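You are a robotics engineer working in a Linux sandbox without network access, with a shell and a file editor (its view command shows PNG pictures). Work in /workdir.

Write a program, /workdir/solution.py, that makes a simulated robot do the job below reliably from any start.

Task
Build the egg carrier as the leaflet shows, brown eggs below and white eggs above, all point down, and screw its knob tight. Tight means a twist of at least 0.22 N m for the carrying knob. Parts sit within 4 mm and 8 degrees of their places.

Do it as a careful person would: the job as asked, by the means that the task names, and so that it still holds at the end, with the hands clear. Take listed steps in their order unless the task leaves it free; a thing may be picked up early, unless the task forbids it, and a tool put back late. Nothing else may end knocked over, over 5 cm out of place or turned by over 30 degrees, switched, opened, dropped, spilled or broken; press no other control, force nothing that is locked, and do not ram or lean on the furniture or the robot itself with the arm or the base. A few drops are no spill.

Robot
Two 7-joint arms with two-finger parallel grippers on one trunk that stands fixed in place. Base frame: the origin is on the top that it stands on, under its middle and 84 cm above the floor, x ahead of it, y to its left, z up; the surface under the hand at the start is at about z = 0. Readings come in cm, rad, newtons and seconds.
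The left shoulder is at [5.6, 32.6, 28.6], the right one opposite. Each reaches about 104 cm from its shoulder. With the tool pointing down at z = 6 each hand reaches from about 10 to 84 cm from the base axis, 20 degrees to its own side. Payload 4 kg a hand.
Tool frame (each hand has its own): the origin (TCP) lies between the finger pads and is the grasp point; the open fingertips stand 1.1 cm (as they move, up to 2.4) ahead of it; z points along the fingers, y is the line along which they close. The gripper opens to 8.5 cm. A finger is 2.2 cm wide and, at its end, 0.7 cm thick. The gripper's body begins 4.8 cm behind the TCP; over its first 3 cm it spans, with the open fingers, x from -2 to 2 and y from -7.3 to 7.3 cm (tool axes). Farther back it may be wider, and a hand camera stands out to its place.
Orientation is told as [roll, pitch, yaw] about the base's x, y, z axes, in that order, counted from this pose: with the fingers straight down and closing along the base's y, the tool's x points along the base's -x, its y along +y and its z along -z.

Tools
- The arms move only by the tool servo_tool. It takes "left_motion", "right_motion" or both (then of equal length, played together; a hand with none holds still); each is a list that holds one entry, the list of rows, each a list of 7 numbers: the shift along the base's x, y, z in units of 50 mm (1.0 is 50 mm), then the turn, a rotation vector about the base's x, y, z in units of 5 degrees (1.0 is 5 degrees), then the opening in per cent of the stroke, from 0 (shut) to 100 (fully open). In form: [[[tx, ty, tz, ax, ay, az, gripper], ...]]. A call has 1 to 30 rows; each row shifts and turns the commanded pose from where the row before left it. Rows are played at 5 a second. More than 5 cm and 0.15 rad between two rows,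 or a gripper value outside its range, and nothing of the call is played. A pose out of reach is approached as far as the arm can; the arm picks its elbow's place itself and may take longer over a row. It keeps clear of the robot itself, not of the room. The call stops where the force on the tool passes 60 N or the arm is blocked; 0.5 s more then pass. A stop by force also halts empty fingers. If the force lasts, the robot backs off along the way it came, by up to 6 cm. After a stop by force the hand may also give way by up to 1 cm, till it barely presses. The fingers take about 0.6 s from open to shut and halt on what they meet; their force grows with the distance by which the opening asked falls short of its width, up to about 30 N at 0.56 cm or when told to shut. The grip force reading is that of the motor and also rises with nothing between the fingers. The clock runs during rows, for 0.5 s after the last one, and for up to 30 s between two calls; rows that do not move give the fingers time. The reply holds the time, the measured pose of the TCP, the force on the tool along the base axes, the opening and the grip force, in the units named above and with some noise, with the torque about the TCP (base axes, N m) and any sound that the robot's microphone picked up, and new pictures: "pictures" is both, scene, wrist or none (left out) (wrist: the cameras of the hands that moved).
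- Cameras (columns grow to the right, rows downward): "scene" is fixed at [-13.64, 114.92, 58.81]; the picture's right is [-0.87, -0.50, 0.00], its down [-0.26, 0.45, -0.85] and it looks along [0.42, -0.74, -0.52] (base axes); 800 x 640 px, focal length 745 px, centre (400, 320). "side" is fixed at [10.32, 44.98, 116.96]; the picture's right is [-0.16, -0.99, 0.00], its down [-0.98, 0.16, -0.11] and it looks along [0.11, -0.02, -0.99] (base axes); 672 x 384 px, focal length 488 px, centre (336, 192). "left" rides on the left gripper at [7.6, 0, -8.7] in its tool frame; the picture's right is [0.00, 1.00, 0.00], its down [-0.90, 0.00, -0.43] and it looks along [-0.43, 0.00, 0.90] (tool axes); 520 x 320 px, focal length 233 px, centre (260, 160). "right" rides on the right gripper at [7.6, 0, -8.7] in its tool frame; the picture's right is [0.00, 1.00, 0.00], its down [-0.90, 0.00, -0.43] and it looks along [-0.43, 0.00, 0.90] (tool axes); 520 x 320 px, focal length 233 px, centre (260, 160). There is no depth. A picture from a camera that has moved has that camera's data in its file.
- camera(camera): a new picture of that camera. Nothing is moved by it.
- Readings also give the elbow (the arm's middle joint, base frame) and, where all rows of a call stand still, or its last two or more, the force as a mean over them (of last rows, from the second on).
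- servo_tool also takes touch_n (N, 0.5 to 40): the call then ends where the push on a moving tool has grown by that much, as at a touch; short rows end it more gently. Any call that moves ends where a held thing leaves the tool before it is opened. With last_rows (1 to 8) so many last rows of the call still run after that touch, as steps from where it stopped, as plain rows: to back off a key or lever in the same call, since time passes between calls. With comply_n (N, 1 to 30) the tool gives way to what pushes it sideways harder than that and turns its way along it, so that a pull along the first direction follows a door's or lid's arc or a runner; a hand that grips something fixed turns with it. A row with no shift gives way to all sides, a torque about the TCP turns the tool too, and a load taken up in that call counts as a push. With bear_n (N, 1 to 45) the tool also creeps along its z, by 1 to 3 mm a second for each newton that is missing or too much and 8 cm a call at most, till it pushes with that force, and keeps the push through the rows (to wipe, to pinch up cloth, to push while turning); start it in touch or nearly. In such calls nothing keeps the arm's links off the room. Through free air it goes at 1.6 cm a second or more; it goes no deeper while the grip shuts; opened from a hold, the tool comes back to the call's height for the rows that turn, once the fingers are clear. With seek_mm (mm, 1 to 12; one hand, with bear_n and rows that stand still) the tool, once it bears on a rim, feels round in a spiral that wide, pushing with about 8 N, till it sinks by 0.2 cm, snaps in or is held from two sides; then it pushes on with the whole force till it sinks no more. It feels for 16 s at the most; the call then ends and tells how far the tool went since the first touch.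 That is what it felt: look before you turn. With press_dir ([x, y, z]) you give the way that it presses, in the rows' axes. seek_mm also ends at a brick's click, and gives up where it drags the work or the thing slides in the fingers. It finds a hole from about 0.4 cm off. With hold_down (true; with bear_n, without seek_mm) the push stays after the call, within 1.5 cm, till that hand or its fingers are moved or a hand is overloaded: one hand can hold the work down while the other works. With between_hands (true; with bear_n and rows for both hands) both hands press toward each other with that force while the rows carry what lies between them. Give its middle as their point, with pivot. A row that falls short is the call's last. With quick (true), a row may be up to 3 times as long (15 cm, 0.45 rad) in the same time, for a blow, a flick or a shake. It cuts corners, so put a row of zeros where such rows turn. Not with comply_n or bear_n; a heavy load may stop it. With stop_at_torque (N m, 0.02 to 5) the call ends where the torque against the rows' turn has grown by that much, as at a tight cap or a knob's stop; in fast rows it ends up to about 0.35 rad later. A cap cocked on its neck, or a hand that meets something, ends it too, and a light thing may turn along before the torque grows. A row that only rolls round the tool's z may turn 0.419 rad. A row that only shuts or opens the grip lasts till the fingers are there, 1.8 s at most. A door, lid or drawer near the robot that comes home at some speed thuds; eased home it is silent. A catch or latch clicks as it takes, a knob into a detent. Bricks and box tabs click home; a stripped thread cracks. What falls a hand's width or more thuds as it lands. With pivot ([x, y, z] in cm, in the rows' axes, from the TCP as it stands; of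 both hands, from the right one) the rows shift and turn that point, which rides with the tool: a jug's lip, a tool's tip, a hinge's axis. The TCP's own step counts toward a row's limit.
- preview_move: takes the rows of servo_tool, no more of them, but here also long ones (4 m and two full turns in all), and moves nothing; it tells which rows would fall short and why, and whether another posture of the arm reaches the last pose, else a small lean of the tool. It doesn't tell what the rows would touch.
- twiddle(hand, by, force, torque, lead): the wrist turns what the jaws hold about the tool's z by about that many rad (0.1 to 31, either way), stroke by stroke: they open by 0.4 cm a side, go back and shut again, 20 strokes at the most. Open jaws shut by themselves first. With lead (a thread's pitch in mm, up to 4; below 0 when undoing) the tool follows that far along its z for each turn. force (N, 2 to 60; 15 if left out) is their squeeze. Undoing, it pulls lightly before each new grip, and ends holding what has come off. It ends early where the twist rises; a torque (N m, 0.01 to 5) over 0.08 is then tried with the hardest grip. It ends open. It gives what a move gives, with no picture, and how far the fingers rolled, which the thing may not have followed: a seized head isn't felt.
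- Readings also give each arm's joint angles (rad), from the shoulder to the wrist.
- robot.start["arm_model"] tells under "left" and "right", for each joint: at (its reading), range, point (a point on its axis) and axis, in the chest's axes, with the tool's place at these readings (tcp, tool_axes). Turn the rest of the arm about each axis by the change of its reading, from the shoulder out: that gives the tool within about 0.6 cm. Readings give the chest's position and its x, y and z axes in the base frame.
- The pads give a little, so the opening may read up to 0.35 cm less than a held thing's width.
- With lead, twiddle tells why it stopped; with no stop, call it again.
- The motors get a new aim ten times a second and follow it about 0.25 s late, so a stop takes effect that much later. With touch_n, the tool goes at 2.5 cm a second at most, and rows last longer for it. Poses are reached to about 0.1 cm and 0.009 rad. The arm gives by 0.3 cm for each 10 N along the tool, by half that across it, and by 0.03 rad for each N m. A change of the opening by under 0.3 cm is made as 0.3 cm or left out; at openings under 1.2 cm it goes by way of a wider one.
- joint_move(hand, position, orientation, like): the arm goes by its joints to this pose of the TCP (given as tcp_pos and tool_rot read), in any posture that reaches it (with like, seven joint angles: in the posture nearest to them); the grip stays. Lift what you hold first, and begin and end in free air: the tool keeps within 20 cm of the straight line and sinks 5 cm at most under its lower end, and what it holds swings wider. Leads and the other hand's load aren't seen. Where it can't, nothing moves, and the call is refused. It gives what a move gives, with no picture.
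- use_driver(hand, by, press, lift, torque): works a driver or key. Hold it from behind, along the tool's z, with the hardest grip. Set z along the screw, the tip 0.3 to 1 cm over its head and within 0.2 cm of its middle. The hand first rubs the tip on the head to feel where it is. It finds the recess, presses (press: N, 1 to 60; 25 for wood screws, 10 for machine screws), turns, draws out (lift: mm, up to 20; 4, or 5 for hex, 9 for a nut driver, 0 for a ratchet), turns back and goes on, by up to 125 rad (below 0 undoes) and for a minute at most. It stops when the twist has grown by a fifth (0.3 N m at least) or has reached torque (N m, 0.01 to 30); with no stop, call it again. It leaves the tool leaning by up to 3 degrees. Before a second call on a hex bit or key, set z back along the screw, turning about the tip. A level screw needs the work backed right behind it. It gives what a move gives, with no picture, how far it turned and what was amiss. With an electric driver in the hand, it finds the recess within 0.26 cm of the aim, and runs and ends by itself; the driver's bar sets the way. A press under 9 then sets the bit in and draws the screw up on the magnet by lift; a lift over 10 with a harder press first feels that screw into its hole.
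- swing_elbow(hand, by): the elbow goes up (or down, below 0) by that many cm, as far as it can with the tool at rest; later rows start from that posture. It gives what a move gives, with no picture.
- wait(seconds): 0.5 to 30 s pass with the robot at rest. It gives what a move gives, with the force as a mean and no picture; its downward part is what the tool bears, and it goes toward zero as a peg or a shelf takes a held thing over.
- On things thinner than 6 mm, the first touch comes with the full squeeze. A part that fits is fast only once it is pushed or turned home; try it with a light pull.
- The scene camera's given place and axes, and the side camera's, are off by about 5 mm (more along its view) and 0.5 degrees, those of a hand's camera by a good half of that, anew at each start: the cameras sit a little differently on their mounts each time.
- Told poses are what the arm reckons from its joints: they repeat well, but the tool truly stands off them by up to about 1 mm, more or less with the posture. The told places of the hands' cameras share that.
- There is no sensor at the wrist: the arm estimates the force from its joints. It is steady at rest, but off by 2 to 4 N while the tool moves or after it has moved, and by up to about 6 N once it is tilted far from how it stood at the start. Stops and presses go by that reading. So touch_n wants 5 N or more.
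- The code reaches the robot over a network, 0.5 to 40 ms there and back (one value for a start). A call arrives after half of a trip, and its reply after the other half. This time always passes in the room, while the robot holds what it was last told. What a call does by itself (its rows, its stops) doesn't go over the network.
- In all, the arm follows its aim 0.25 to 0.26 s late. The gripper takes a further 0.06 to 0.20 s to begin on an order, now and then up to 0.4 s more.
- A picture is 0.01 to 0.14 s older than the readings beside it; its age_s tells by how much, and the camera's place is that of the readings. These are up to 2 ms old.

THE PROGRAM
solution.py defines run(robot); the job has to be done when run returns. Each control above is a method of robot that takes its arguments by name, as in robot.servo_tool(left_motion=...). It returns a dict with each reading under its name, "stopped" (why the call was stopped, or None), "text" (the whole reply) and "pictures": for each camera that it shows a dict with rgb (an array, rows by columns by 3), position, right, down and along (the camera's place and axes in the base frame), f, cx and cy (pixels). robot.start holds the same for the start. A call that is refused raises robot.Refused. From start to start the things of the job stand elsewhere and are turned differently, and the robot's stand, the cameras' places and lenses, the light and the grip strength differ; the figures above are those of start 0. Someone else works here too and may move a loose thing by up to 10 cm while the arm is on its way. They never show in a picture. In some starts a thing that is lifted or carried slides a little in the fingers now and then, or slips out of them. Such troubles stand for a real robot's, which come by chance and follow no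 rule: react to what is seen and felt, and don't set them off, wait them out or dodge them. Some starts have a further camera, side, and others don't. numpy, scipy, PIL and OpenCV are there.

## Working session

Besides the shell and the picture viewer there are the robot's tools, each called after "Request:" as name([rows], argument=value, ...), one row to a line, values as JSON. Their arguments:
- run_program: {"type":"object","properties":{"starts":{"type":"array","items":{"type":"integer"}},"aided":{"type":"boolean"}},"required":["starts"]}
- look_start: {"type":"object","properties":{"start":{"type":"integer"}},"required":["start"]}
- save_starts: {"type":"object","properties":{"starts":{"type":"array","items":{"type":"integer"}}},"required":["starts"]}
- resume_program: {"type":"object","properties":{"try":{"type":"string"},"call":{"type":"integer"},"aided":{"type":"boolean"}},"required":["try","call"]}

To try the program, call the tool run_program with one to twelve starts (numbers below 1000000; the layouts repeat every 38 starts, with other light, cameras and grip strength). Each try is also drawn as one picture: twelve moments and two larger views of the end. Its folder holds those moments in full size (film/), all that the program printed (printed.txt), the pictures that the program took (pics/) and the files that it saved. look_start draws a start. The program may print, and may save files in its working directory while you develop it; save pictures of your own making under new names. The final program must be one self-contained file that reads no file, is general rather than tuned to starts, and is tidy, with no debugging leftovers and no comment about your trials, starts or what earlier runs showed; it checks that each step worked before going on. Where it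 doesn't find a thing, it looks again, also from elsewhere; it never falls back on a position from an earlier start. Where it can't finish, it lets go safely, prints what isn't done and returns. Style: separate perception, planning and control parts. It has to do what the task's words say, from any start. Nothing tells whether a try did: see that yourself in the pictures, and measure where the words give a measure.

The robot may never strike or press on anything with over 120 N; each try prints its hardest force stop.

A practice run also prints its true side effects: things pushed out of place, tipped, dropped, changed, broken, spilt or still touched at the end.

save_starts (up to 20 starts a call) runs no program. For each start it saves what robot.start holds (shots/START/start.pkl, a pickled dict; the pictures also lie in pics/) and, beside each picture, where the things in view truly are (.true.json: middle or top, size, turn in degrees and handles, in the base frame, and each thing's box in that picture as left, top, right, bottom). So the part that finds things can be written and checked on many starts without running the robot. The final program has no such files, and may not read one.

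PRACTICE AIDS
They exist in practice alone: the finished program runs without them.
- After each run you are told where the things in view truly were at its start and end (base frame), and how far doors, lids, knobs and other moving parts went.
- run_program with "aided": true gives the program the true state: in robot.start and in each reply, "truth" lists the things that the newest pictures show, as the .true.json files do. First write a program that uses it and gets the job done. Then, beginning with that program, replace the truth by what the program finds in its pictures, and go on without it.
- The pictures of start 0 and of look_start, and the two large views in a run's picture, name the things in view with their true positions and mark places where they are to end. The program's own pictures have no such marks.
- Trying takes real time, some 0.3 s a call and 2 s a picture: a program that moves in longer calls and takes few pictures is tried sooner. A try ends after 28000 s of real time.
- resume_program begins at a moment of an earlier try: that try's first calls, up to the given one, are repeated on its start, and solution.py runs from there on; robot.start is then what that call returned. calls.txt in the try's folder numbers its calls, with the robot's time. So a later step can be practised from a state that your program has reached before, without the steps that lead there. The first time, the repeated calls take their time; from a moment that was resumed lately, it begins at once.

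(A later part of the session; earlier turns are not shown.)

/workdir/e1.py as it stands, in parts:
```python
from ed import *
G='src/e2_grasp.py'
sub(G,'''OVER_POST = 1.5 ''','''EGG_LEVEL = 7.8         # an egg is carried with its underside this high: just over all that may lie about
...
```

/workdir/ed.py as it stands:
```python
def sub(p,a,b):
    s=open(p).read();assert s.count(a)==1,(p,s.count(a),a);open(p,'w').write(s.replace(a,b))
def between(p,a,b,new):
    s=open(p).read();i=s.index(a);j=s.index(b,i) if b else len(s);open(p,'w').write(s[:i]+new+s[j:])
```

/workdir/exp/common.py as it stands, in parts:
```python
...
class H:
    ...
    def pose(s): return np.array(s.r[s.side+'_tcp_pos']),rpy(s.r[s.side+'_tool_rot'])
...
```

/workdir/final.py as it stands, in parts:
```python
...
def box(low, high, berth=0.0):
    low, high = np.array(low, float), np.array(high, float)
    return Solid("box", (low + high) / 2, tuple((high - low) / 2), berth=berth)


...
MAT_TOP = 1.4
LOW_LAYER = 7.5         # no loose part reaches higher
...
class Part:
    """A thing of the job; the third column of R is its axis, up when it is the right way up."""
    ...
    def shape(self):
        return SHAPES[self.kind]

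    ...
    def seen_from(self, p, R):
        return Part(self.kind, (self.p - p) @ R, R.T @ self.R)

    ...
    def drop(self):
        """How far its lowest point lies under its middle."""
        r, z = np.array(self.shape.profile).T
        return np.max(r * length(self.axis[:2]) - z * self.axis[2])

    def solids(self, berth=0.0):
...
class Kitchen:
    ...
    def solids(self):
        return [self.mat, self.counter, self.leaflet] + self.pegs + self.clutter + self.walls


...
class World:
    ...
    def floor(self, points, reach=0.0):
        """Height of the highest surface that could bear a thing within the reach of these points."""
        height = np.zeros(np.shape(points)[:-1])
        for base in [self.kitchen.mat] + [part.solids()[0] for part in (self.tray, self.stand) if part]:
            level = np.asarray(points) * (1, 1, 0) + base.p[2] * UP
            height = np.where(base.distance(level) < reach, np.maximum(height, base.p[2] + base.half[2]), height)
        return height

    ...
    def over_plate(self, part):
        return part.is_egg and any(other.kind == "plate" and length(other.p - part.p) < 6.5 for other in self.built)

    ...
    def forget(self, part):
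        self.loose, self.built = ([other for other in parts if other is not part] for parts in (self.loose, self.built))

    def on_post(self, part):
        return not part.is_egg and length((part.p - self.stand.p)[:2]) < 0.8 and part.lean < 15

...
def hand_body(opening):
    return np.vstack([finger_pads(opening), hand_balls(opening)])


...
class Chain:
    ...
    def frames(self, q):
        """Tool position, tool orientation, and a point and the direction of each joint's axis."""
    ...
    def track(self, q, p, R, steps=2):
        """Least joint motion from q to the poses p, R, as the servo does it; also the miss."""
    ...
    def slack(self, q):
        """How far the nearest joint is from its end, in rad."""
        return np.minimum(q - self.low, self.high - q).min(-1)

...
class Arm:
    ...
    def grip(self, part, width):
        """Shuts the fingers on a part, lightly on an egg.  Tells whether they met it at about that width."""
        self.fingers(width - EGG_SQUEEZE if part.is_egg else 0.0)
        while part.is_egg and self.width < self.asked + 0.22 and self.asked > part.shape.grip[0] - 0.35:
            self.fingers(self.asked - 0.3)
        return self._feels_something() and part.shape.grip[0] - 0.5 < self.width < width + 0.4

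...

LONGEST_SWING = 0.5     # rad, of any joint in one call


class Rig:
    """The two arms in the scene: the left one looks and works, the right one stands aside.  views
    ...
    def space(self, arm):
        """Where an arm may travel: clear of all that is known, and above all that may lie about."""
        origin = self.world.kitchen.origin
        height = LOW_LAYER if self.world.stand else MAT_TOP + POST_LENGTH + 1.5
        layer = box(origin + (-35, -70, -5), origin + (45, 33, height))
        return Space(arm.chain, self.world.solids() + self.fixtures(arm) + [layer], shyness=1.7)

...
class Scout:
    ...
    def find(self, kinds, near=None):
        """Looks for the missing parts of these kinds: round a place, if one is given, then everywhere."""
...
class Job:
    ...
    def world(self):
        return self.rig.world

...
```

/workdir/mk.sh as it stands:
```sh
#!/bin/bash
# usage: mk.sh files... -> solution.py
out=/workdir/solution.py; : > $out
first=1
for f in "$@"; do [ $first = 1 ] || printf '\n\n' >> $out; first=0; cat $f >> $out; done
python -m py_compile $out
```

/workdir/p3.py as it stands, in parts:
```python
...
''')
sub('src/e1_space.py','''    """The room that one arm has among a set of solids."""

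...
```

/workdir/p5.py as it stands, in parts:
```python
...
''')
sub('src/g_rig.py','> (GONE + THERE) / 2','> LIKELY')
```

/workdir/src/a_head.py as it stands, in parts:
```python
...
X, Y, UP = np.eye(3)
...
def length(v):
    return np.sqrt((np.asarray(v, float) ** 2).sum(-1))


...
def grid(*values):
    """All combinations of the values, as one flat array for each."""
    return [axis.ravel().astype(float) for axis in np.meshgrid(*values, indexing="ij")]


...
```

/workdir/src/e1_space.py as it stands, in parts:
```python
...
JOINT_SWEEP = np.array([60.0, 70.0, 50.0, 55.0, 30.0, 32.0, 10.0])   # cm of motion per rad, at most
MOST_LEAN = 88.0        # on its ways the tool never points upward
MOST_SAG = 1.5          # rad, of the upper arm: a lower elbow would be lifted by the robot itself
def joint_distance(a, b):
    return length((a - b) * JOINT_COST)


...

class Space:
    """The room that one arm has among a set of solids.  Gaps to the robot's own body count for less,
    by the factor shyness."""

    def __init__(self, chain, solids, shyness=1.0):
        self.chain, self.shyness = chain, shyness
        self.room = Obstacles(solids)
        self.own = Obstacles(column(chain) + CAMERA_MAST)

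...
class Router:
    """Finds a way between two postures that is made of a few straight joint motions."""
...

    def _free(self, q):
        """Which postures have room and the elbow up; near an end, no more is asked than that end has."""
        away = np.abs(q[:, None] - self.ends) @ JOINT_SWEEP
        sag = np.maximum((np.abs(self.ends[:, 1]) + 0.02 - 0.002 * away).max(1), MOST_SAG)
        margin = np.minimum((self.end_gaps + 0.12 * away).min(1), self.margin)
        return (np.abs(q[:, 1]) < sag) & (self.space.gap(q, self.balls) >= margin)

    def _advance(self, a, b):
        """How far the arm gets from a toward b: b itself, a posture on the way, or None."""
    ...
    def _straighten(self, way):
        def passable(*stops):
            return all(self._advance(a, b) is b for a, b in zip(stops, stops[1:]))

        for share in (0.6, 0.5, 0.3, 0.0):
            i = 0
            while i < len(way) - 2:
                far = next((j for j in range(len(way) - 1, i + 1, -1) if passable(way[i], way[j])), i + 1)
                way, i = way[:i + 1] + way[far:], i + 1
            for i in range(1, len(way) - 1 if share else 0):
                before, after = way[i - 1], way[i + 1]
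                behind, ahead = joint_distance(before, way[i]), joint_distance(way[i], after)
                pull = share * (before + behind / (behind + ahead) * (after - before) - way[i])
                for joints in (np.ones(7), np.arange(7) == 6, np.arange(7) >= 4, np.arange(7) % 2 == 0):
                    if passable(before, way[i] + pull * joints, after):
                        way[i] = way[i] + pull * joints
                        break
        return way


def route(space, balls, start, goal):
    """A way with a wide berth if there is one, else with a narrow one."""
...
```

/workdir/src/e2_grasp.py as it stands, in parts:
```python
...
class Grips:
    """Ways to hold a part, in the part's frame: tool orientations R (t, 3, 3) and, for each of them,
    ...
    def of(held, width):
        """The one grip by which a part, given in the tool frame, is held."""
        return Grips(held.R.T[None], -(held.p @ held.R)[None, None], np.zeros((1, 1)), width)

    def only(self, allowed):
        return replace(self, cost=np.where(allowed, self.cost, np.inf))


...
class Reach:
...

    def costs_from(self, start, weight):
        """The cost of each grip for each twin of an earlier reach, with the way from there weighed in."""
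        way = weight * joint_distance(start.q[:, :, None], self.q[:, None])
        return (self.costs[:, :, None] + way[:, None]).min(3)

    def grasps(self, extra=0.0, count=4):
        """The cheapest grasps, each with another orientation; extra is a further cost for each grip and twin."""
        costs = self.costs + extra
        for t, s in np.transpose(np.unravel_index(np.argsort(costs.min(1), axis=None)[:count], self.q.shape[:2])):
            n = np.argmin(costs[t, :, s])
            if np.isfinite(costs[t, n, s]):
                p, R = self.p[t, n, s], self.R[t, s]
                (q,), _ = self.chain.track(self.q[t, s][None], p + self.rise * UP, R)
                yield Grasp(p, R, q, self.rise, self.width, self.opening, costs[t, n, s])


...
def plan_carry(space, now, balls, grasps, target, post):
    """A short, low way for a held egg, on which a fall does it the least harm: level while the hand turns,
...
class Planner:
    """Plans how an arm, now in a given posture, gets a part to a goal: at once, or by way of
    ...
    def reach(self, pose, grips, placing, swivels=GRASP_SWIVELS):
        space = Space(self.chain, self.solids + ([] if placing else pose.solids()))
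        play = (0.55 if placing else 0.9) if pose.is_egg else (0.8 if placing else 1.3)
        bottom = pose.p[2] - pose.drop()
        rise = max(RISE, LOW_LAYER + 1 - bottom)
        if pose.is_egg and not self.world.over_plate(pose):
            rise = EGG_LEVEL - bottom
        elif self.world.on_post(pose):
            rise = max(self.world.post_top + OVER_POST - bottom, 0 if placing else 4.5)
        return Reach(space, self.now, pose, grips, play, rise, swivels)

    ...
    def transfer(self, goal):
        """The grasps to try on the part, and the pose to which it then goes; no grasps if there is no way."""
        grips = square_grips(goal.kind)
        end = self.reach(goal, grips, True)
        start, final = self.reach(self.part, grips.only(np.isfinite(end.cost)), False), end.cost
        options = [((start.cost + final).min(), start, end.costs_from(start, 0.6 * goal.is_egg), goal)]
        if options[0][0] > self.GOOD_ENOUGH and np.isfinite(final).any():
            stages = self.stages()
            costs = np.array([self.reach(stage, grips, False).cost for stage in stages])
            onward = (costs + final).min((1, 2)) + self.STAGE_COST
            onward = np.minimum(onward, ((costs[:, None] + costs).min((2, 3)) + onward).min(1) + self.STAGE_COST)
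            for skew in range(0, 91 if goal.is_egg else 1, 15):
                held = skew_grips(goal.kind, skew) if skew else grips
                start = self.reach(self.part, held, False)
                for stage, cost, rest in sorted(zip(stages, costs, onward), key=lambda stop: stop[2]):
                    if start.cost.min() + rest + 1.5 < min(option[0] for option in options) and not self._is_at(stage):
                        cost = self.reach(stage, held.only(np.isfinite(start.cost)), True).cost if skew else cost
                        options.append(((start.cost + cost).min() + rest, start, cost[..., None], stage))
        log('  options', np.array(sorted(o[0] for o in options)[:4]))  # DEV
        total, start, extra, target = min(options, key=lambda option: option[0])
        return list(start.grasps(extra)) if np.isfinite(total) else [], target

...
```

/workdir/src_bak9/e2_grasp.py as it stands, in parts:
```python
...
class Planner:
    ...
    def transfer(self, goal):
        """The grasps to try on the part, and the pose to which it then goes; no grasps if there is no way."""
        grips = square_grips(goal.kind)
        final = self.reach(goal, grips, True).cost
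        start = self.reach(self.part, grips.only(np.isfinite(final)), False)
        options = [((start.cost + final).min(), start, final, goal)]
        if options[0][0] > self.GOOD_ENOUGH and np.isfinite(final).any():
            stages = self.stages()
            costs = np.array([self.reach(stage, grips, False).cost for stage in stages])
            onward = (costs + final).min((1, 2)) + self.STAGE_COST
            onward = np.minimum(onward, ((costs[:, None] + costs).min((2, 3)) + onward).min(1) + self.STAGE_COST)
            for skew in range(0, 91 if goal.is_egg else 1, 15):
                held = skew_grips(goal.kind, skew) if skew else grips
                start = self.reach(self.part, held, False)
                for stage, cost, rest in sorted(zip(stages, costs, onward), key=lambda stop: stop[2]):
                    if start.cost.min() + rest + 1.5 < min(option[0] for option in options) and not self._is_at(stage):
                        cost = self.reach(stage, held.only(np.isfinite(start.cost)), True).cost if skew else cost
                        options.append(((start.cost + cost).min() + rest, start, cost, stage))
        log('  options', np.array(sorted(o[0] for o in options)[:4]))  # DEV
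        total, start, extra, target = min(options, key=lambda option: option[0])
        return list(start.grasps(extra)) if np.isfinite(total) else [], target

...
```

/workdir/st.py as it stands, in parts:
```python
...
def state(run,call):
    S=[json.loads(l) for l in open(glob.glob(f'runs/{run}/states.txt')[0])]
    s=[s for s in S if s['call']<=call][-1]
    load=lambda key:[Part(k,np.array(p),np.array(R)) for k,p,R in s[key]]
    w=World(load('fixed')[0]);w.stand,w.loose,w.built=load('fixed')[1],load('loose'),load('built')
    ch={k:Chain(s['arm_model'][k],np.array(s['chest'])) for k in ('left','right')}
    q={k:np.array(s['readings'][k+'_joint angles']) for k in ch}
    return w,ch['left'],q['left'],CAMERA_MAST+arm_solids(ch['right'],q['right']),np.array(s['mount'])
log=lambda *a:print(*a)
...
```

```bash
cd /workdir && python - <<'E'
from ed import sub
sub('src/e1_space.py','''    def _free(self, q):''','''    def pressed_down(self, way, held):
        """The way in short pieces, with the held part as low at each stop as there is room for it."""
        chain, start = self.space.chain, self.ends[0]
        q = np.vstack([start] + [pieces(a, b) for a, b in zip([start] + way, way)])
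        aside, across, share = grid((-7, -3, 0, 3, 7), (-7, -3, 0, 3, 7), (1.0, 0.8, 0.5))
        for i in [*range(1, len(q) - 1)] * PASSES:
            p, R, _, _ = chain.frames(q[i - 1:i + 2])
            over = (p[1] + R[1] @ held.p)[2] - held.shape.half_height - CARRY_LEVEL
            spots = np.vstack([p[1], p[1] + np.stack([aside, across, -over * share], 1)])
            cost = spots[:, 2] + 0.3 * (length(spots - p[0]) + length(spots - p[2]))
            better = np.argsort(cost)[:np.sum(cost < cost[0] - 0.7)]
            if len(better):
                options, miss = chain.track(np.tile(q[i], (len(better), 1)), spots[better], R[1], steps=4)
                options = options[(miss < 0.1) & (chain.slack(options) > 0.1) & self._free(options)]
                q[i] = next((stop for stop in options[:24:2] if self._passable(q[i - 1], stop, q[i + 1])), q[i])
        return list(q[1:])

    def _passable(self, *stops):
        return all(self._advance(a, b) is b for a, b in zip(stops, stops[1:]))

    def _free(self, q):''')
sub('src/e1_space.py','''        def passable(*stops):
            return all(self._advance(a, b) is b for a, b in zip(stops, stops[1:]))

''','')
sub('src/e1_space.py','if passable(way[i], way[j])','if self._passable(way[i], way[j])')
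sub('src/e1_space.py','if passable(before,','if self._passable(before,')
sub('src/e1_space.py','''class Space:''','''def pieces(a, b):
    """The stops after a on the straight way to b, so near each other that the robot has no cause for a way of its own."""
    return np.linspace(a, b, 2 + int(np.abs(b - a).max() / LONGEST_SWING))[1:]


class Space:''')
sub('src/e1_space.py','''MOST_LEAN =''','''LONGEST_SWING = 0.5     # rad, of any joint in one call
PASSES = 2
CARRY_LEVEL = 7.8
MOST_LEAN =''')
E
./mk.sh src/*.py
cat > t91.py <<'E'
from st import *
import time
G=Planner.transfer.__globals__
G['log']=lambda *a:None
np.set_printoptions(precision=2,suppress=True,linewidth=200)
tot=[]
def hazard(ch,q0,way,held):
    stops=[q0]+[s for a,b in zip([q0]+way,way) for s in pieces(a,b)];h=np.zeros(3);zs=[]
    for a,b in zip(stops,stops[1:]):
        p,R,_,_=ch.frames(np.linspace(a,b,21));z=(p+R@held.p)[:,2]-2.85
        h+=(0.7+2.8*np.abs(a-b).max())*np.array([1,np.mean(z>9),np.mean(z>11.5)]);zs.append(z[-1])
    return h,np.round(zs).astype(int)
for run in sys.argv[1:]:
    S=[json.loads(l) for l in open(f'runs/{run}/states.txt')];L=open(f'runs/{run}/log.txt').read();print(run)
    for s in S:
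        w,ch,q,fx,m=state(run,s['call'])
        mm=re.search(r'\[%d p\d+ [^\]]*\] == PLACE (\D+) \[(.*?)\].*?take (\D+) \[(.*?)\]'%s['call'],L,re.S)
        if not mm or 'egg' not in mm[1]: continue
        goal=Part(mm[1],np.array(mm[2].split(),float));at=np.array(mm[4].split(),float)
        c=[p for p in w.loose if p.kind==goal.kind]
        if not c: continue
        part=min(c,key=lambda p:length(p.p-at))
        gs,t=Planner(w,ch,q,fx,part).transfer(goal)
        if not gs: print('  none');continue
        g=gs[0];w.forget(part);held=part.seen_from(g.p,g.R)
        reach=Planner(w,ch,g.q,fx,t).reach(t,Grips.of(held,g.width),True)
        grasps=list(reach.grasps(count=72));e=grasps[0]
        o=w.kitchen.origin;sp=Space(ch,w.solids()+fx+[box(o+(-35,-70,-5),o+(45,33,LOW_LAYER-1.5))],1.7)
        balls=np.vstack([hand_body(g.width),held.balls()])
        way=route(Space(ch,w.solids()+fx+[box(o+(-35,-70,-5),o+(45,33,LOW_LAYER))],1.7),balls,g.q,e.q)
        if way is None: print('no way');continue
        t0=time.process_time();low=Router(sp,balls,g.q,e.q,1.0).pressed_down(way,held);dt=time.process_time()-t0
        A,za=hazard(ch,g.q,way,held);B,zb=hazard(ch,g.q,low,held)
        r=plan_carry(sp,g.q,balls,[x for x in grasps if x.cost<grasps[0].cost+1.5][::2],t,w.stand.p);C=B
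        if r:
            d=r[2];climb=t.p[2]-t.drop()+e.rise-7.8;up=(d['high']+max(climb-1.2,0))/10+0.5
            C=np.array([d['low']/10+up,up*(climb>1.2),(up-0.25)*(climb>3.7)])
        tot.append([A,B,C])
        print(f'  {part.kind[:5]} {part.p.round()} -> {t.p.round()} {dt:.1f}s',za,zb,A.round(1),B.round(1),C.round(1) if r else '',flush=True)
print(np.mean(tot,0))
E
(timeout 280 python t91.py 031_start366 031_start376 > o1.txt 2>&1 &  timeout 280 python t91.py 031_start368 031_start372 > o2.txt 2>&1; wait); cat o1.txt o2.txt
```

```text
031_start366
  brown [24. 65.  5.] -> [22. 49.  6.] 0.1s [13 10 13 10] [ 8  8  8 10] [6.1 5.8 1.9] [6.2 0.7 0. ] [2.1 0.6 0. ]
  brown [30. 65.  5.] -> [32. 54.  6.] 0.0s [10 10] [ 8 10] [2.  1.5 0. ] [2.2 0.5 0. ] [1.7 0.6 0. ]
  brown [24. 71.  5.] -> [27. 57.  6.] 0.0s [10 10] [ 8 10] [2.7 2.1 0. ] [2.7 1.1 0. ] [2.  0.6 0. ]
  brown [30. 71.  5.] -> [27. 46.  6.] 0.1s [10 12 14 13 11 10] [ 8  8  8  8  8 10] [9.6 8.7 5.6] [10.1  0.7  0. ] 
  brown [24. 77.  5.] -> [22. 54.  6.] 0.0s [10 10 10] [ 8  8 10] [4.2 3.5 0. ] [4.2 0.8 0. ] [2.9 0.6 0. ]
  brown [30. 77.  5.] -> [32. 49.  6.] 0.1s [14 17 16 13 10] [ 8  8  8  8  8 10] [8.  7.7 6.1] [8.9 0.7 0. ] 
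  white [32. 37.  4.] -> [22. 49. 13.] 0.4s [17 14 14 16 18 17] [ 8  8  9 12 10  9 17] [10.7 10.5 10.1] [11.6  7.   1.9] 
  white [42. 65.  5.] -> [32. 54. 13.] 0.0s [10 13 17] [ 8  8 17] [4.9 4.1 2.6] [4.9 1.3 0.9] [3.1 2.1 1.8]
  white [36. 71.  5.] -> [27. 57. 13.] 0.0s [17] [17] [1.8 1.6 1.2] [1.8 1.6 1.2] [3.1 1.9 1.6]
  white [42. 71.  5.] -> [27. 46. 13.] 0.2s [13 17 20 16 15 17] [ 8  8 15 20 13  8  8  8 17] [10.   9.7  9. ] [14.   7.4  5.6] 
  white [36. 77.  5.] -> [27. 46. 13.] 0.2s [11 13 16 18 18 17 17] [ 8  8  8 18  9  8 12 17] [11.7 11.2 10.1] [13.5  5.8  4.1] [5.5 2.8 2.5]
  white [42. 77.  5.] -> [22. 54. 13.] 0.1s [11 12 14 17 17] [ 8  8  8  8 17] [8.2 7.4 5.1] [8.7 1.7 1.3] [4.3 2.3 2. ]
031_start376
  brown [24. 45.  5.] -> [22. 34.  6.] 0.0s [13 11 10] [ 8  8 10] [4.8 4.5 1.6] [4.4 0.9 0. ] [1.7 0.6 0. ]
  brown [30. 45.  5.] -> [32. 29.  6.] 0.2s [17 25 25 23 20 13 10] [ 8  8  8  7  7  9 13 15 12  8  8 10] [13.9 13.6 12. ] [22.  8.  5.] 
  brown [24. 51.  5.] -> [22. 29.  6.] 0.2s [15 19 18 16 12 10] [ 8  8  8 13 13 11  8  8 10] [10.7 10.4  9. ] [14.9  6.8  4. ] 
  brown [30. 51.  5.] -> [32. 34.  6.] 0.0s [10 10] [ 8 10] [2.5 1.9 0. ] [2.4 0.9 0. ] [2.3 0.6 0. ]
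  brown [30. 57.  5.] -> [27. 37.  6.] 0.0s [10 10 11 10] [ 8  8  8 10] [6.4 5.4 0. ] [6.4 0.9 0. ] 
  brown [24. 57.  5.] -> [27. 26.  6.] 0.1s [22 25 18 12 10] [ 8  8 15 15  8 10 12 10] [7.7 7.5 6.4] [12.8  8.2  4.2] 
  white [36. 45.  5.] -> [22. 34. 13.] 0.1s [17 18 17] [ 8  8 17] [3.4 3.2 2.8] [4.2 1.6 1.2] [3.9 1.9 1.6]
  white [42. 45.  5.] -> [32. 29. 13.] 0.2s [23 20 17 18 22 17] [ 7  9  8  8  8  8  8 12 17] [10.6 10.4 10.1] [15.2  3.3  1.9] 
  white [36. 51.  5.] -> [22. 29. 13.] 0.2s [15 23 21 20 17 17 15 17] [ 8  8  8  8  8  9  8  8 17] [12.7 12.4 12. ] [14.7  1.6  1. ] 
  white [42. 51.  5.] -> [32. 34. 13.] 0.0s [13 17] [ 8 17] [2.8 2.5 2. ] [2.8 1.7 1.3] [3.4 2.1 1.8]
  white [36. 57.  5.] -> [27. 37. 13.] 0.0s [13 14 15 16 17] [ 8  8  8  8 13 17] [9.1 8.7 7.7] [10.1  2.5  1.9] [3.7 2.2 1.9]
  white [42. 57.  5.] -> [27. 26. 13.] 0.3s [13 16 18 19 18 20 17] [ 8  8  8  8  7  8 16 16  8  9  9 17] [10.4 10.   9.3] [19.6  7.8  6.1] 
[[7.29 6.85 5.18]
 [9.11 3.06 1.74]
 [7.91 2.96 1.8 ]]
031_start368
  brown [26. 49.  4.] -> [27. 67.  6.] 0.1s [13 14 16 10] [ 8  8  8  8 10] [6.6 6.2 4.9] [8.5 0.9 0. ] [4.  1.8 0. ]
  brown [30. 75.  5.] -> [27. 56.  6.] 0.2s [17 25 22 20 16 14 10 10] [ 8  8  8  8  8 16  8  8 10] [12.  11.8  9.8] [13.3  3.2  1.8] [3.9 1.4 0. ]
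  brown [24. 75.  5.] -> [22. 64.  6.] 0.0s [13 18 14 10] [ 8  8  8 10] [6.1 5.7 4.5] [4.7 0.7 0. ] [1.7 0.6 0. ]
  brown [24. 81.  5.] -> [32. 59.  6.] 0.1s [13 10] [ 8 10] [2.7 2.3 1. ] [3.  0.8 0. ] [4.7 2.1 0. ]
  brown [24. 87.  5.] -> [22. 59.  6.] 0.0s [10 10 11 10] [ 8  8  9 10] [5.7 5.  0. ] [6.4 1.7 0. ] [3.4 0.6 0. ]
  brown [30. 87.  5.] -> [32. 64.  6.] 0.0s [10 10 10 10] [ 8  8  8 10] [6.4 5.6 0. ] [6.4 0.9 0. ] [2.8 0.6 0. ]
  white [36. 49.  4.] -> [27. 67. 13.] 0.3s [13 18 20 23 23 21 17] [ 8  8  8 11 13 15 15  8  8 17] [11.1 10.7  9.9] [14.9  8.7  6.3] [4.8 2.8 2.5]
  white [42. 75.  5.] -> [27. 56. 13.] 0.1s [13 16 19 15 17] [ 8  8  8  8  7  8 17] [8.1 7.7 7.1] [11.   1.7  1.2] [5.5 2.9 2.6]
  white [36. 81.  5.] -> [22. 64. 13.] 0.1s [12 15 17] [ 8  8 17] [4.9 4.4 3.3] [5.3 1.5 1.1] [3.8 2.1 1.8]
  white [42. 81.  5.] -> [32. 59. 13.] 0.1s [20 19 17 17] [ 8  8  8  8 13 17] [6.  5.9 5.6] [8.6 2.8 2.1] [3.9 2.6 2.3]
  white [36. 87.  5.] -> [22. 59. 13.] 0.1s [16 21 17] [ 8  8  8 17] [5.5 5.2 4.8] [6.7 1.4 1. ] [5.  2.3 2. ]
  white [42. 87.  5.] -> [32. 64. 13.] 0.0s [10 14 17] [ 8  8  8 17] [4.9 4.4 3. ] [5.9 1.6 1.2] [3.8 2.3 2. ]
031_start372
  brown [24. 45.  5.] -> [22. 29.  6.] 0.3s [15 14 14 15 10] [ 8 11 14 14  9 10] [8.3 8.  7. ] [9.3 7.4 3.8] 
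  brown [30. 45.  5.] -> [32. 34.  6.] 0.0s [ 9 10] [ 8 10] [2.4 1.7 0. ] [2.3 0.8 0. ] [1.7 0.6 0. ]
  brown [24. 51.  5.] -> [22. 34.  6.] 0.0s [10 10] [ 8 10] [2.9 2.3 0. ] [2.8 1.1 0. ] [2.3 0.6 0. ]
  brown [30. 51.  5.] -> [32. 29.  6.] 0.2s [22 25 20 17 14 12 10] [ 8 19 25 18  8  8  8  8 10] [12.5 12.3 10.8] [14.2  7.4  5.9] 
  brown [24. 57.  5.] -> [27. 37.  6.] 0.0s [13 11 11 10] [ 8  8  8 10] [6.2 5.8 1.4] [6.5 1.  0. ] 
  brown [30. 57.  5.] -> [27. 26.  6.] 0.1s [12 12 12 13 13 14 10] [ 8  8  8  8  8  8  8 10] [10.8 10.5  9. ] [12.3  0.9  0. ] 
  white [36. 45.  5.] -> [22. 34. 13.] 0.1s [17 18 17] [ 8  8 17] [3.4 3.2 2.8] [4.2 1.6 1.2] [3.9 1.9 1.6]
  white [42. 45.  5.] -> [32. 29. 13.] 0.2s [13 18 20 20 17 15 15 16 17] [ 8  8  8  8 18 17  8  7  7  8  7  8  8 17] [15.1 14.8 14.1] [24.6  6.6  5.5] [5.8 2.7 2.4]
  white [36. 51.  5.] -> [22. 29. 13.] 0.3s [16 24 17 18 20 19 19 17] [ 8  7  8  7  7  8  8  8 14 19 13  8 17] [13.  12.7 12.2] [24.8  8.   5.9] 
  white [42. 51.  5.] -> [32. 34. 13.] 0.0s [13 17] [ 8 17] [2.8 2.5 2. ] [2.8 1.7 1.3] [3.4 2.1 1.8]
  white [36. 57.  5.] -> [27. 37. 13.] 0.1s [12 14 15 16 17] [ 8  8  8  8  8 13 17] [10.1  9.5  8.3] [11.6  2.5  1.8] [3.7 2.2 1.9]
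  white [42. 57.  5.] -> [27. 26. 13.] 0.2s [ 9 14 24 17 15 17] [ 8  8  7  8  8  8  7  8 17] [10.3  9.6  8.8] [13.7  1.7  1.1] 
[[7.41 6.99 5.43]
 [9.32 2.77 1.72]
 [6.19 2.44 1.58]]
```

```bash
cd /workdir && for d in runs/0*; do if [ -f $d/log.txt ] && grep -q "SLIPPED" $d/log.txt; then python - "$d" <<'E'
import sys,re
d=sys.argv[1];L=open(d+'/log.txt').read().split('\n')
take=None
for i,l in enumerate(L):
    if ' take ' in l: take=l
    if 'SLIPPED' in l and take and 'egg' in take.split(' to ')[0]:
        near=[x[x.find(']')+1:].strip()[:110] for x in L[max(0,i-4):i+1] if 'heard' in x or 'SLIPPED' in x]
        print(d[5:],take[take.find('take'):][:50],near)
E
fi; done; grep -l "crash" runs/*/printed.txt | tr '\n' ' '; grep -h "heard" runs/*/printed.txt | sed 's/.*heard/heard/' | sed 's/[0-9.]\+/N/g' | sort | uniq -c | sort -rn | head
```

```text
015_start0 take brown egg [29.94 76.73  4.59] lean 0.1 (err [ ['SLIPPED [29.76 76.6  11.5 ] 3.92 stopped in row 4 (left hand): the held thing left the tool; the commanded pos']
021_start123 take brown egg [24.04 76.73  4.64] lean 0.1 (err [ ['SLIPPED [24.23 76.68 13.22] 3.89 stopped in row 5 (left hand): the held thing left the tool; the commanded pos']
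021_start124 take white egg [35.97 44.76  4.68] lean 0.1 (err [ ['SLIPPED [35.69 45.33 13.32] 3.81 stopped in row 5 (left hand): the held thing left the tool; the commanded pos']
021_start126 take brown egg [30.03 54.85  4.65] lean 0.1 (err [ ['SLIPPED [29.78 54.91 13.55] 3.89 stopped in row 5 (left hand): the held thing left the tool; the commanded pos']
021_start126 take brown egg [24.03 60.85  4.65] lean 0.1 (err [ ['SLIPPED [23.79 61.1  13.47] 3.76 stopped in row 5 (left hand): the held thing left the tool; the commanded pos']
021_start143 take brown egg [29.25 17.87  4.22] lean 0.0 (err [ ['!!TEXT heard: crash', 'SLIPPED [29.34 17.18 13.08] 3.88 stopped in row 5 (left hand): the held thing left the tool; the commanded pos']
021_start143 take brown egg [12.55 28.93  2.04] lean 82.9 (err  ['SLIPPED [28.98 -2.59 12.99] 4.0 None']
023_start175 take white egg [42.15 70.75  4.68] lean 0.1 (err [ ['SLIPPED [41.59 67.47 17.16] 3.56']
024_start196 take white egg [38.47 41.55  4.26] lean 0.0 (err [ ['SLIPPED [38.45 40.76 11.06] 3.6']
025_start245 take brown egg [ 3.7  44.12  2.11] lean 83.9 (err  ['!!TEXT heard: crash', 'SLIPPED [ 3.24 44.21 11.26] 3.6']
026_start266 take white egg [46.56 51.29  4.25] lean 0.0 (err [ ['SLIPPED [46.13 51.49 12.76] 3.59']
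026_start291 take white egg [35.7  70.54  4.66] lean 0.1 (err [ ['SLIPPED [35.68 70.6  13.24] 3.6']
026_start291 take white egg [35.64 76.41  4.6 ] lean 0.0 (err [ ['SLIPPED [35.4  76.21 12.77] 3.64']
026_start292 take white egg [41.95 74.55  4.72] lean 0.2 (err [ ['!!TEXT heard: crash', 'SLIPPED [40.67 69.38 16.21] 3.58']
026_start295 take brown egg [24.04 44.75  4.66] lean 0.1 (err [ ['SLIPPED [24.18 45.02 13.11] 3.57']
026_start295 take brown egg [24.23 44.59  4.69] lean 22.3 (err  ['SLIPPED [24.54 44.79 11.99] 3.64']
026_start295 take white egg [36.06 44.74  4.7 ] lean 0.2 (err [ ['SLIPPED [35.84 45.42 13.33] 3.53']
026_start295 take white egg [ 24.53 -16.     3.72] lean 106.7 ( ['!!TEXT heard: crash', 'SLIPPED [ 25.21 -14.73  11.84] 3.64']
030_start306 take white egg [41.97 34.82  4.69] lean 0.1 (err [ ['SLIPPED [41.63 35.29 11.6 ] 3.59']
030_start306 take white egg [59.17 43.06  2.39] lean 112.7 (err ['SLIPPED [58.51 43.4   8.28] 4.68']
030_start314 take brown egg [28.42 18.5   4.2 ] lean 0.0 (err [ ['SLIPPED [28.2  17.77 12.18] 3.48']
030_start314 take white egg [36.09 50.75  4.62] lean 0.0 (err [ ['SLIPPED [36.05 51.27 13.35] 3.55']
030_start317 take white egg [23.99 35.51  4.24] lean 0.0 (err [ ['SLIPPED [24.32 34.89 12.53] 3.56']
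030_start325 take white egg [41.79 91.    4.57] lean 0.1 (err [ ['SLIPPED [41.37 90.75 13.37] 3.57']
030_start333 take brown egg [12.65 28.9   2.07] lean 84.4 (err  ['!!TEXT heard: crash', 'SLIPPED [28.65 -3.51 22.91] 3.64']
030_start333 take brown egg [24.18 50.83  4.63] lean 0.0 (err [ ['SLIPPED [24.79 50.36 13.12] 3.6']
030_start341 take white egg [42.34 76.72  4.61] lean 0.1 (err [ ['SLIPPED [42.38 76.59 11.65] 3.55']
031_start366 take white egg [42.03 70.89  4.68] lean 0.1 4 to g ['!!TEXT heard: crash', 'SLIPPED [39.79 64.57 21.29] 3.56']
031_start367 take white egg [42.21 70.64  4.66] lean 0.1 4 to g ['!!TEXT heard: crash', 'SLIPPED [36.74 76.17 21.93] 3.56']
runs/030_start333/printed.txt runs/031_start366/printed.txt runs/031_start367/printed.txt       3 heard: crashN
      2 heard: thudN
      1 heard: crash, crashN
```

```bash
cd /workdir && cp src_bak9/e2_grasp.py src/e2_grasp.py && cp src_bak9/e1_space.py src/e1_space.py && python - <<'E'
from ed import sub
f='src/e2_grasp.py'
sub(f,'''    def grasps(self, extra=0.0, count=4):
        """The cheapest grasps, each with another orientation; extra is a further cost for each grip."""
        costs = self.costs + np.asarray(extra)[..., None]
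''','''    def costs_from(self, start, weight):
        """The cost of each grip for each twin of an earlier reach, with the way from there weighed in."""
        way = weight * joint_distance(start.q[:, :, None], self.q[:, None])
        return (self.costs[:, :, None] + way[:, None]).min(3)

    def grasps(self, extra=0.0, count=4):
        """The cheapest grasps, each with another orientation; extra is a further cost for each grip and twin."""
        costs = self.costs + extra
''')
sub(f,'''        final = self.reach(goal, grips, True).cost
        start = self.reach(self.part, grips.only(np.isfinite(final)), False)
        options = [((start.cost + final).min(), start, final, goal)]
''','''        end = self.reach(goal, grips, True)
        start, final = self.reach(self.part, grips.only(np.isfinite(end.cost)), False), end.cost
        options = [((start.cost + final).min(), start, end.costs_from(start, 0.6 * goal.is_egg), goal)]
''')
sub(f,'start, cost, stage))','start, cost[..., None], stage))')
sub(f,'''        if self.world.on_post(pose):
            rise = max(self.world.post_top''','''        if placing and pose.is_egg and self.world.floor(pose.p) == MAT_TOP and not self.world.over_plate(pose):
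            rise = EGG_LIFT
        elif self.world.on_post(pose):
            rise = max(self.world.post_top''')
f='src/e1_space.py'
sub(f,'''    def _free(self, q):''','''    def pressed_down(self, way, held):
        """The way in short pieces, with the held egg as low at each stop as there is room for it."""
        chain, start = self.space.chain, self.ends[0]
        q = np.vstack([start] + [pieces(a, b) for a, b in zip([start] + way, way)])
        ahead, aside, share = grid(*2 * [SHIFTS], SHARES)
        for i in PASSES * [*range(1, len(q) - 1)]:
            p, R, _, _ = chain.frames(q[i - 1:i + 2])
            spare = (p[1] + R[1] @ held.p)[2] - held.shape.half_height - (MAT_TOP + EGG_LIFT + 0.4)
            spots = np.vstack([p[1], p[1] + np.stack([ahead, aside, -spare * share], 1)])
            cost = spots[:, 2] + WEIGHT * (length(spots - p[0]) + length(spots - p[2]))
            better = np.argsort(cost)[:np.sum(cost < cost[0] - 0.5)]
            if len(better):
                stops, miss = chain.track(np.tile(q[i], (len(better), 1)), spots[better], R[1], steps=4)
                stops = stops[(miss < 0.1) & (chain.slack(stops) > 0.15) & self._free(stops)]
                q[i] = next((stop for stop in stops[::EVERY] if self._passable(q[i - 1], stop, q[i + 1])), q[i])
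        return list(q[1:])

    def _passable(self, *stops):
        return all(self._advance(a, b) is b for a, b in zip(stops, stops[1:]))

    def _free(self, q):''')
sub(f,'''        def passable(*stops):
            return all(self._advance(a, b) is b for a, b in zip(stops, stops[1:]))

''','')
sub(f,'if passable(way[i], way[j])','if self._passable(way[i], way[j])')
sub(f,'if passable(before,','if self._passable(before,')
sub(f,'''class Space:''','''def pieces(a, b):
    """Stops on the straight way from one posture to another, so close that the robot needs no way of its own."""
    return np.linspace(a, b, 2 + int(np.abs(b - a).max() / LONGEST_SWING))[1:]


class Space:''')
sub(f,'''MOST_LEAN =''','''LONGEST_SWING = 0.5     # rad, of any joint in one call
EGG_LIFT = 4.5          # an egg outlives a fall from this height, so it is lifted no more where that can be
PASSES, SHIFTS, SHARES, WEIGHT, EVERY = 2, (-7, -3, 0, 3, 7), (1.0, 0.8, 0.5), 0.3, 2
MOST_LEAN =''')
sub('src/g_rig.py','''LONGEST_SWING = 0.5     # rad, of any joint in one call


''','')
E
./mk.sh src/*.py
cat > t91.py <<'E'
from st import *
import time,pickle
G=Planner.transfer.__globals__
G['log']=lambda *a:None
np.set_printoptions(precision=2,suppress=True,linewidth=200)
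def hazard(w,ch,q0,way,held):
    stops=[q0]+[s for a,b in zip([q0]+way,way) for s in pieces(a,b)];h=np.zeros(3);zs=[]
    for a,b in zip(stops,stops[1:]):
        p,R,_,_=ch.frames(np.linspace(a,b,21));c=p+R@held.p;z=c[:,2]-2.85;f=z-w.floor(c)
        h+=(0.7+2.8*np.abs(a-b).max())*np.array([1,np.mean(f>6),np.mean(f>9)]);zs.append(z[-1])
    return h,np.round(zs).astype(int)
cases=[]
for run in sys.argv[1:]:
    S=[json.loads(l) for l in open(f'runs/{run}/states.txt')];L=open(f'runs/{run}/log.txt').read()
    for s in S:
        w,ch,q,fx,m=state(run,s['call'])
        mm=re.search(r'\[%d p\d+ [^\]]*\] == PLACE (\D+) \[(.*?)\].*?take (\D+) \[(.*?)\]'%s['call'],L,re.S)
        if not mm or 'egg' not in mm[1]: continue
        goal=Part(mm[1],np.array(mm[2].split(),float));at=np.array(mm[4].split(),float)
        c=[p for p in w.loose if p.kind==goal.kind]
        if not c: continue
        part=min(c,key=lambda p:length(p.p-at))
        gs,t=Planner(w,ch,q,fx,part).transfer(goal)
        if not gs: print('  none');continue
        g=gs[0];w.forget(part);held=part.seen_from(g.p,g.R)
        (q0,),_=ch.track(g.q[None],g.p+EGG_LIFT*UP,g.R,steps=4)
        e=list(Planner(w,ch,q0,fx,t).reach(t,Grips.of(held,g.width),True).grasps())[0]
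        o=w.kitchen.origin;sp=Space(ch,w.solids()+fx+[box(o+(-35,-70,-5),o+(45,33,4.5))],1.7)
        balls=np.vstack([hand_body(g.width),held.balls()])
        t0=time.process_time();way=route(sp,balls,q0,e.q);dt=time.process_time()-t0
        if way is None: print('no way',part.p,t.p);continue
        cases.append((w,ch,sp,balls,q0,e.q,way,held,f'{run} {part.kind[:5]} {part.p.round()} -> {t.p.round()} {dt:.1f}s'))
for opt in [(0,(0,),(1,),0.3,2),(2,(-7,-3,0,3,7),(1,.8,.5),0.3,2),(3,(-7,-3,0,3,7),(1,.8,.5),0.3,1),(3,(-12,-7,-3,0,3,7,12),(1,.8,.5),0.3,2),(3,(-12,-7,-3,0,3,7,12),(1,.8,.5),0.15,2),(3,(-10,-5,0,5,10),(1,.8,.5),0.2,1),(3,(-10,-5,0,5,10),(1,.75,.4,0),0.2,1)]:
    G.update(zip('PASSES SHIFTS SHARES WEIGHT EVERY'.split(),opt));tot=[];t0=time.process_time()
    for w,ch,sp,balls,q0,q1,way,held,name in cases:
        low=Router(sp,balls,q0,q1,1.4).pressed_down(way,held);h,z=hazard(w,ch,q0,low,held);tot.append(h)
        if opt[3]==0.2 and len(opt[2])==3: print('  ',name,z,h.round(1))
    print(opt,np.mean(tot,0),(time.process_time()-t0)/len(cases),flush=True)
E
(timeout 400 python t91.py 031_start366 031_start376 > o1.txt 2>&1 &  timeout 400 python t91.py 031_start368 031_start371 > o2.txt 2>&1; wait); cat o1.txt o2.txt
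```

```text
(0, (0,), (1,), 0.3, 2) [7.29 6.35 4.93] 0.0023322234166665012
(2, (-7, -3, 0, 3, 7), (1, 0.8, 0.5), 0.3, 2) [9.7  3.64 1.94] 0.12250083045833311
(3, (-7, -3, 0, 3, 7), (1, 0.8, 0.5), 0.3, 1) [9.85 3.16 1.66] 0.2148276478333333
(3, (-12, -7, -3, 0, 3, 7, 12), (1, 0.8, 0.5), 0.3, 2) [9.79 3.52 2.07] 0.20916813995833353
(3, (-12, -7, -3, 0, 3, 7, 12), (1, 0.8, 0.5), 0.15, 2) [9.83 3.36 1.96] 0.22605581920833343
   031_start366 brown [24. 65.  5.] -> [22. 49.  6.] 0.1s [ 6  8  6 10] [6.1 3.1 0. ]
   031_start366 brown [30. 65.  5.] -> [32. 54.  6.] 0.0s [10] [1.2 0.8 0. ]
   031_start366 brown [24. 71.  5.] -> [27. 57.  6.] 0.0s [10] [2.  0.7 0. ]
   031_start366 brown [30. 71.  5.] -> [27. 46.  6.] 0.5s [ 6  6  8  9  6  8  9 10] [13.7  7.   0. ]
   031_start366 brown [24. 77.  5.] -> [22. 54.  6.] 0.0s [ 6  6 10] [4.4 0.8 0. ]
   031_start366 brown [30. 77.  5.] -> [32. 49.  6.] 0.4s [ 6  7  7  8  6  6  6  6  8 10] [14.9  1.7  0. ]
   031_start366 white [32. 37.  4.] -> [22. 49. 13.] 0.7s [ 6  6  6  6  6  8 10  9  9 14 20 17] [16.8  9.1  3.9]
   031_start366 white [42. 65.  5.] -> [32. 54. 13.] 0.0s [ 6  6 17] [4.9 1.4 1.2]
   031_start366 white [36. 71.  5.] -> [27. 57. 13.] 0.0s [17] [1.9 1.4 0.9]
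   031_start366 white [42. 71.  5.] -> [27. 46. 13.] 0.5s [ 6  6  6  6  6  7  7  8  6  9 13 17] [18.7  5.6  3. ]
   031_start366 white [36. 77.  5.] -> [27. 46. 13.] 0.3s [ 6  6  6  6 19 12 17] [12.4  5.3  5.1]
   031_start366 white [42. 77.  5.] -> [22. 54. 13.] 0.0s [ 6  6  6  6  6 17] [9.4 1.1 0.7]
   031_start376 brown [24. 45.  5.] -> [22. 34.  6.] 0.1s [ 6  6 10] [4.4 0.9 0. ]
   031_start376 brown [30. 45.  5.] -> [32. 29.  6.] 0.5s [ 6  6  6  7  8  7 14 14  6  6  6  6  6 10] [21.6  5.4  3.5]
   031_start376 brown [24. 51.  5.] -> [22. 29.  6.] 0.3s [ 6  6  6  6 14 16 13  6  6 10] [15.7  7.8  4.6]
   031_start376 brown [30. 51.  5.] -> [32. 34.  6.] 0.0s [ 6 10] [2.3 0.8 0. ]
   031_start376 brown [30. 57.  5.] -> [27. 37.  6.] 0.1s [ 6  6  6 10] [6.6 0.9 0. ]
   031_start376 brown [24. 57.  5.] -> [27. 26.  6.] 0.3s [ 6  6 17 17  6  6  6 10] [13.1  5.9  4.2]
   031_start376 white [36. 45.  5.] -> [22. 34. 13.] 0.1s [ 6  6 17] [4.6 1.6 1.1]
   031_start376 white [42. 45.  5.] -> [32. 29. 13.] 0.5s [ 6  6  6  6  7  6 11 17] [13.8  3.2  2.2]
   031_start376 white [36. 51.  5.] -> [22. 29. 13.] 0.5s [ 8  9  8  6  6  6  6  6  6 17] [17.   1.5  1. ]
   031_start376 white [42. 51.  5.] -> [32. 34. 13.] 0.0s [ 6 17] [3.  1.2 1. ]
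   031_start376 white [36. 57.  5.] -> [27. 37. 13.] 0.1s [ 6  6  6  6  6 12 17] [10.9  2.4  1.4]
   031_start376 white [42. 57.  5.] -> [27. 26. 13.] 0.3s [ 6  6  6  6 16 17  6  6 17] [15.4  6.9  5.6]
(3, (-10, -5, 0, 5, 10), (1, 0.8, 0.5), 0.2, 1) [9.79 3.2  1.63] 0.1896022289583333
(3, (-10, -5, 0, 5, 10), (1, 0.75, 0.4, 0), 0.2, 1) [10.05  3.5   1.75] 0.1688262975000002
(0, (0,), (1,), 0.3, 2) [7.86 6.9  5.6 ] 0.002415813333332953
(2, (-7, -3, 0, 3, 7), (1, 0.8, 0.5), 0.3, 2) [10.21  4.83  2.56] 0.154647734851852
(3, (-7, -3, 0, 3, 7), (1, 0.8, 0.5), 0.3, 1) [10.41  4.75  2.28] 0.277285403185185
(3, (-12, -7, -3, 0, 3, 7, 12), (1, 0.8, 0.5), 0.3, 2) [10.39  4.51  2.35] 0.28184840337037015
(3, (-12, -7, -3, 0, 3, 7, 12), (1, 0.8, 0.5), 0.15, 2) [10.86  4.64  2.32] 0.2783185599629632
   031_start368 brown [26. 49.  4.] -> [27. 67.  6.] 0.3s [ 6 13  6  7  8 10] [8.9 5.8 1.3]
   031_start368 brown [30. 75.  5.] -> [27. 56.  6.] 0.5s [ 6  6  6  6  6 10 10 10] [12.7  4.4  0. ]
   031_start368 brown [24. 75.  5.] -> [22. 64.  6.] 0.1s [ 6 10] [2.9 1.9 0. ]
   031_start368 brown [24. 81.  5.] -> [32. 59.  6.] 0.1s [ 7 10] [3.  1.1 0. ]
   031_start368 brown [24. 87.  5.] -> [22. 59.  6.] 0.0s [ 6  7  6 10] [6.3 3.2 0. ]
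   031_start368 brown [30. 87.  5.] -> [32. 64.  6.] 0.0s [ 6  6  6 10] [6.4 1.  0. ]
   031_start368 white [36. 49.  4.] -> [27. 67. 13.] 0.3s [ 6 13 16 13  6 14 17 15 14  6 17] [20.8 17.3 14. ]
   031_start368 white [42. 75.  5.] -> [27. 56. 13.] 0.3s [ 6  6  6  6  6  6  6  6  6  6 11 17] [19.7  2.5  1.7]
   031_start368 white [36. 81.  5.] -> [22. 64. 13.] 0.1s [ 6  6  6  6  6 14 17] [9.7 2.3 1.7]
   031_start368 white [42. 81.  5.] -> [32. 59. 13.] 0.2s [ 6  6  6 14 17] [8.2 2.6 2.1]
   031_start368 white [36. 87.  5.] -> [22. 59. 13.] 0.1s [ 6  6  6 17] [7.  3.2 1.3]
   031_start368 white [42. 87.  5.] -> [32. 64. 13.] 0.0s [ 6  6 17] [5.7 1.4 1. ]
   031_start371 brown [29. 18.  4.] -> [22. 34.  6.] 0.8s [ 6  6 11 17 13 10 10] [11.1  8.1  5.8]
   031_start371 brown [24. 45.  5.] -> [32. 29.  6.] 0.9s [ 6  6  6 16 17 17 10] [11.   6.2  5.7]
   031_start371 brown [30. 51.  5.] -> [27. 37.  6.] 0.0s [10] [1.5 0.6 0. ]
   031_start371 brown [24. 51.  5.] -> [27. 26.  6.] 1.1s [ 6  7  6  7  7  7  7  9 11  8  8 10] [20.4 13.1  0. ]
   031_start371 brown [24. 51.  5.] -> [27. 26.  6.] 1.0s [ 6  7  6  7  7  7  7  9 11  8  8 10] [20.4 13.1  0. ]
   031_start371 brown [30. 57.  5.] -> [22. 29.  6.] 0.5s [ 6  6 12 18 18  6  6  6 10] [14.7  9.2  4.6]
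   031_start371 brown [35.  7.  4.] -> [32. 13.  4.] 0.1s [6 6 5] [4.3 0.  0. ]
   031_start371 brown [24. 57.  5.] -> [32. 34.  6.] 0.1s [ 6  6  6  6  8 10] [9.5 3.5 0. ]
   031_start371 white [36. 45.  5.] -> [22. 34. 13.] 0.1s [ 6  6 17] [4.6 1.6 1.1]
   031_start371 white [41. 45.  5.] -> [32. 29. 13.] 0.5s [ 6  6  7  6  7  6  6 10 13 17] [17.7  4.6  3.2]
   031_start371 white [41. 51.  5.] -> [22. 29. 13.] 1.1s [ 6  6 16 11  9  8  6 11 17] [13.7 10.7  4.8]
   031_start371 white [35. 57.  5.] -> [32. 34. 13.] 0.0s [ 6 17] [3.6 1.4 1.1]
   031_start371 white [41. 57.  5.] -> [27. 37. 13.] 0.0s [ 6  6 17] [4.7 1.3 0.9]
   031_start371 white [57. 54.  2.] -> [ 24. -19.   4.] 1.3s [ 9  8  5  6  6  6  6  5  4  3  3  6 11 16 21 29 39 27  6  6  5] [38.  20.2 11.8]
   031_start371 white [ 24. -15.   4.] -> [27. 26. 13.] 0.2s [ 6  6  6  6  6 17] [10.7  2.1  1. ]
(3, (-10, -5, 0, 5, 10), (1, 0.8, 0.5), 0.2, 1) [11.01  5.27  2.33] 0.2688528320740744
(3, (-10, -5, 0, 5, 10), (1, 0.75, 0.4, 0), 0.2, 1) [10.72  5.02  2.32] 0.2790102864074071
```

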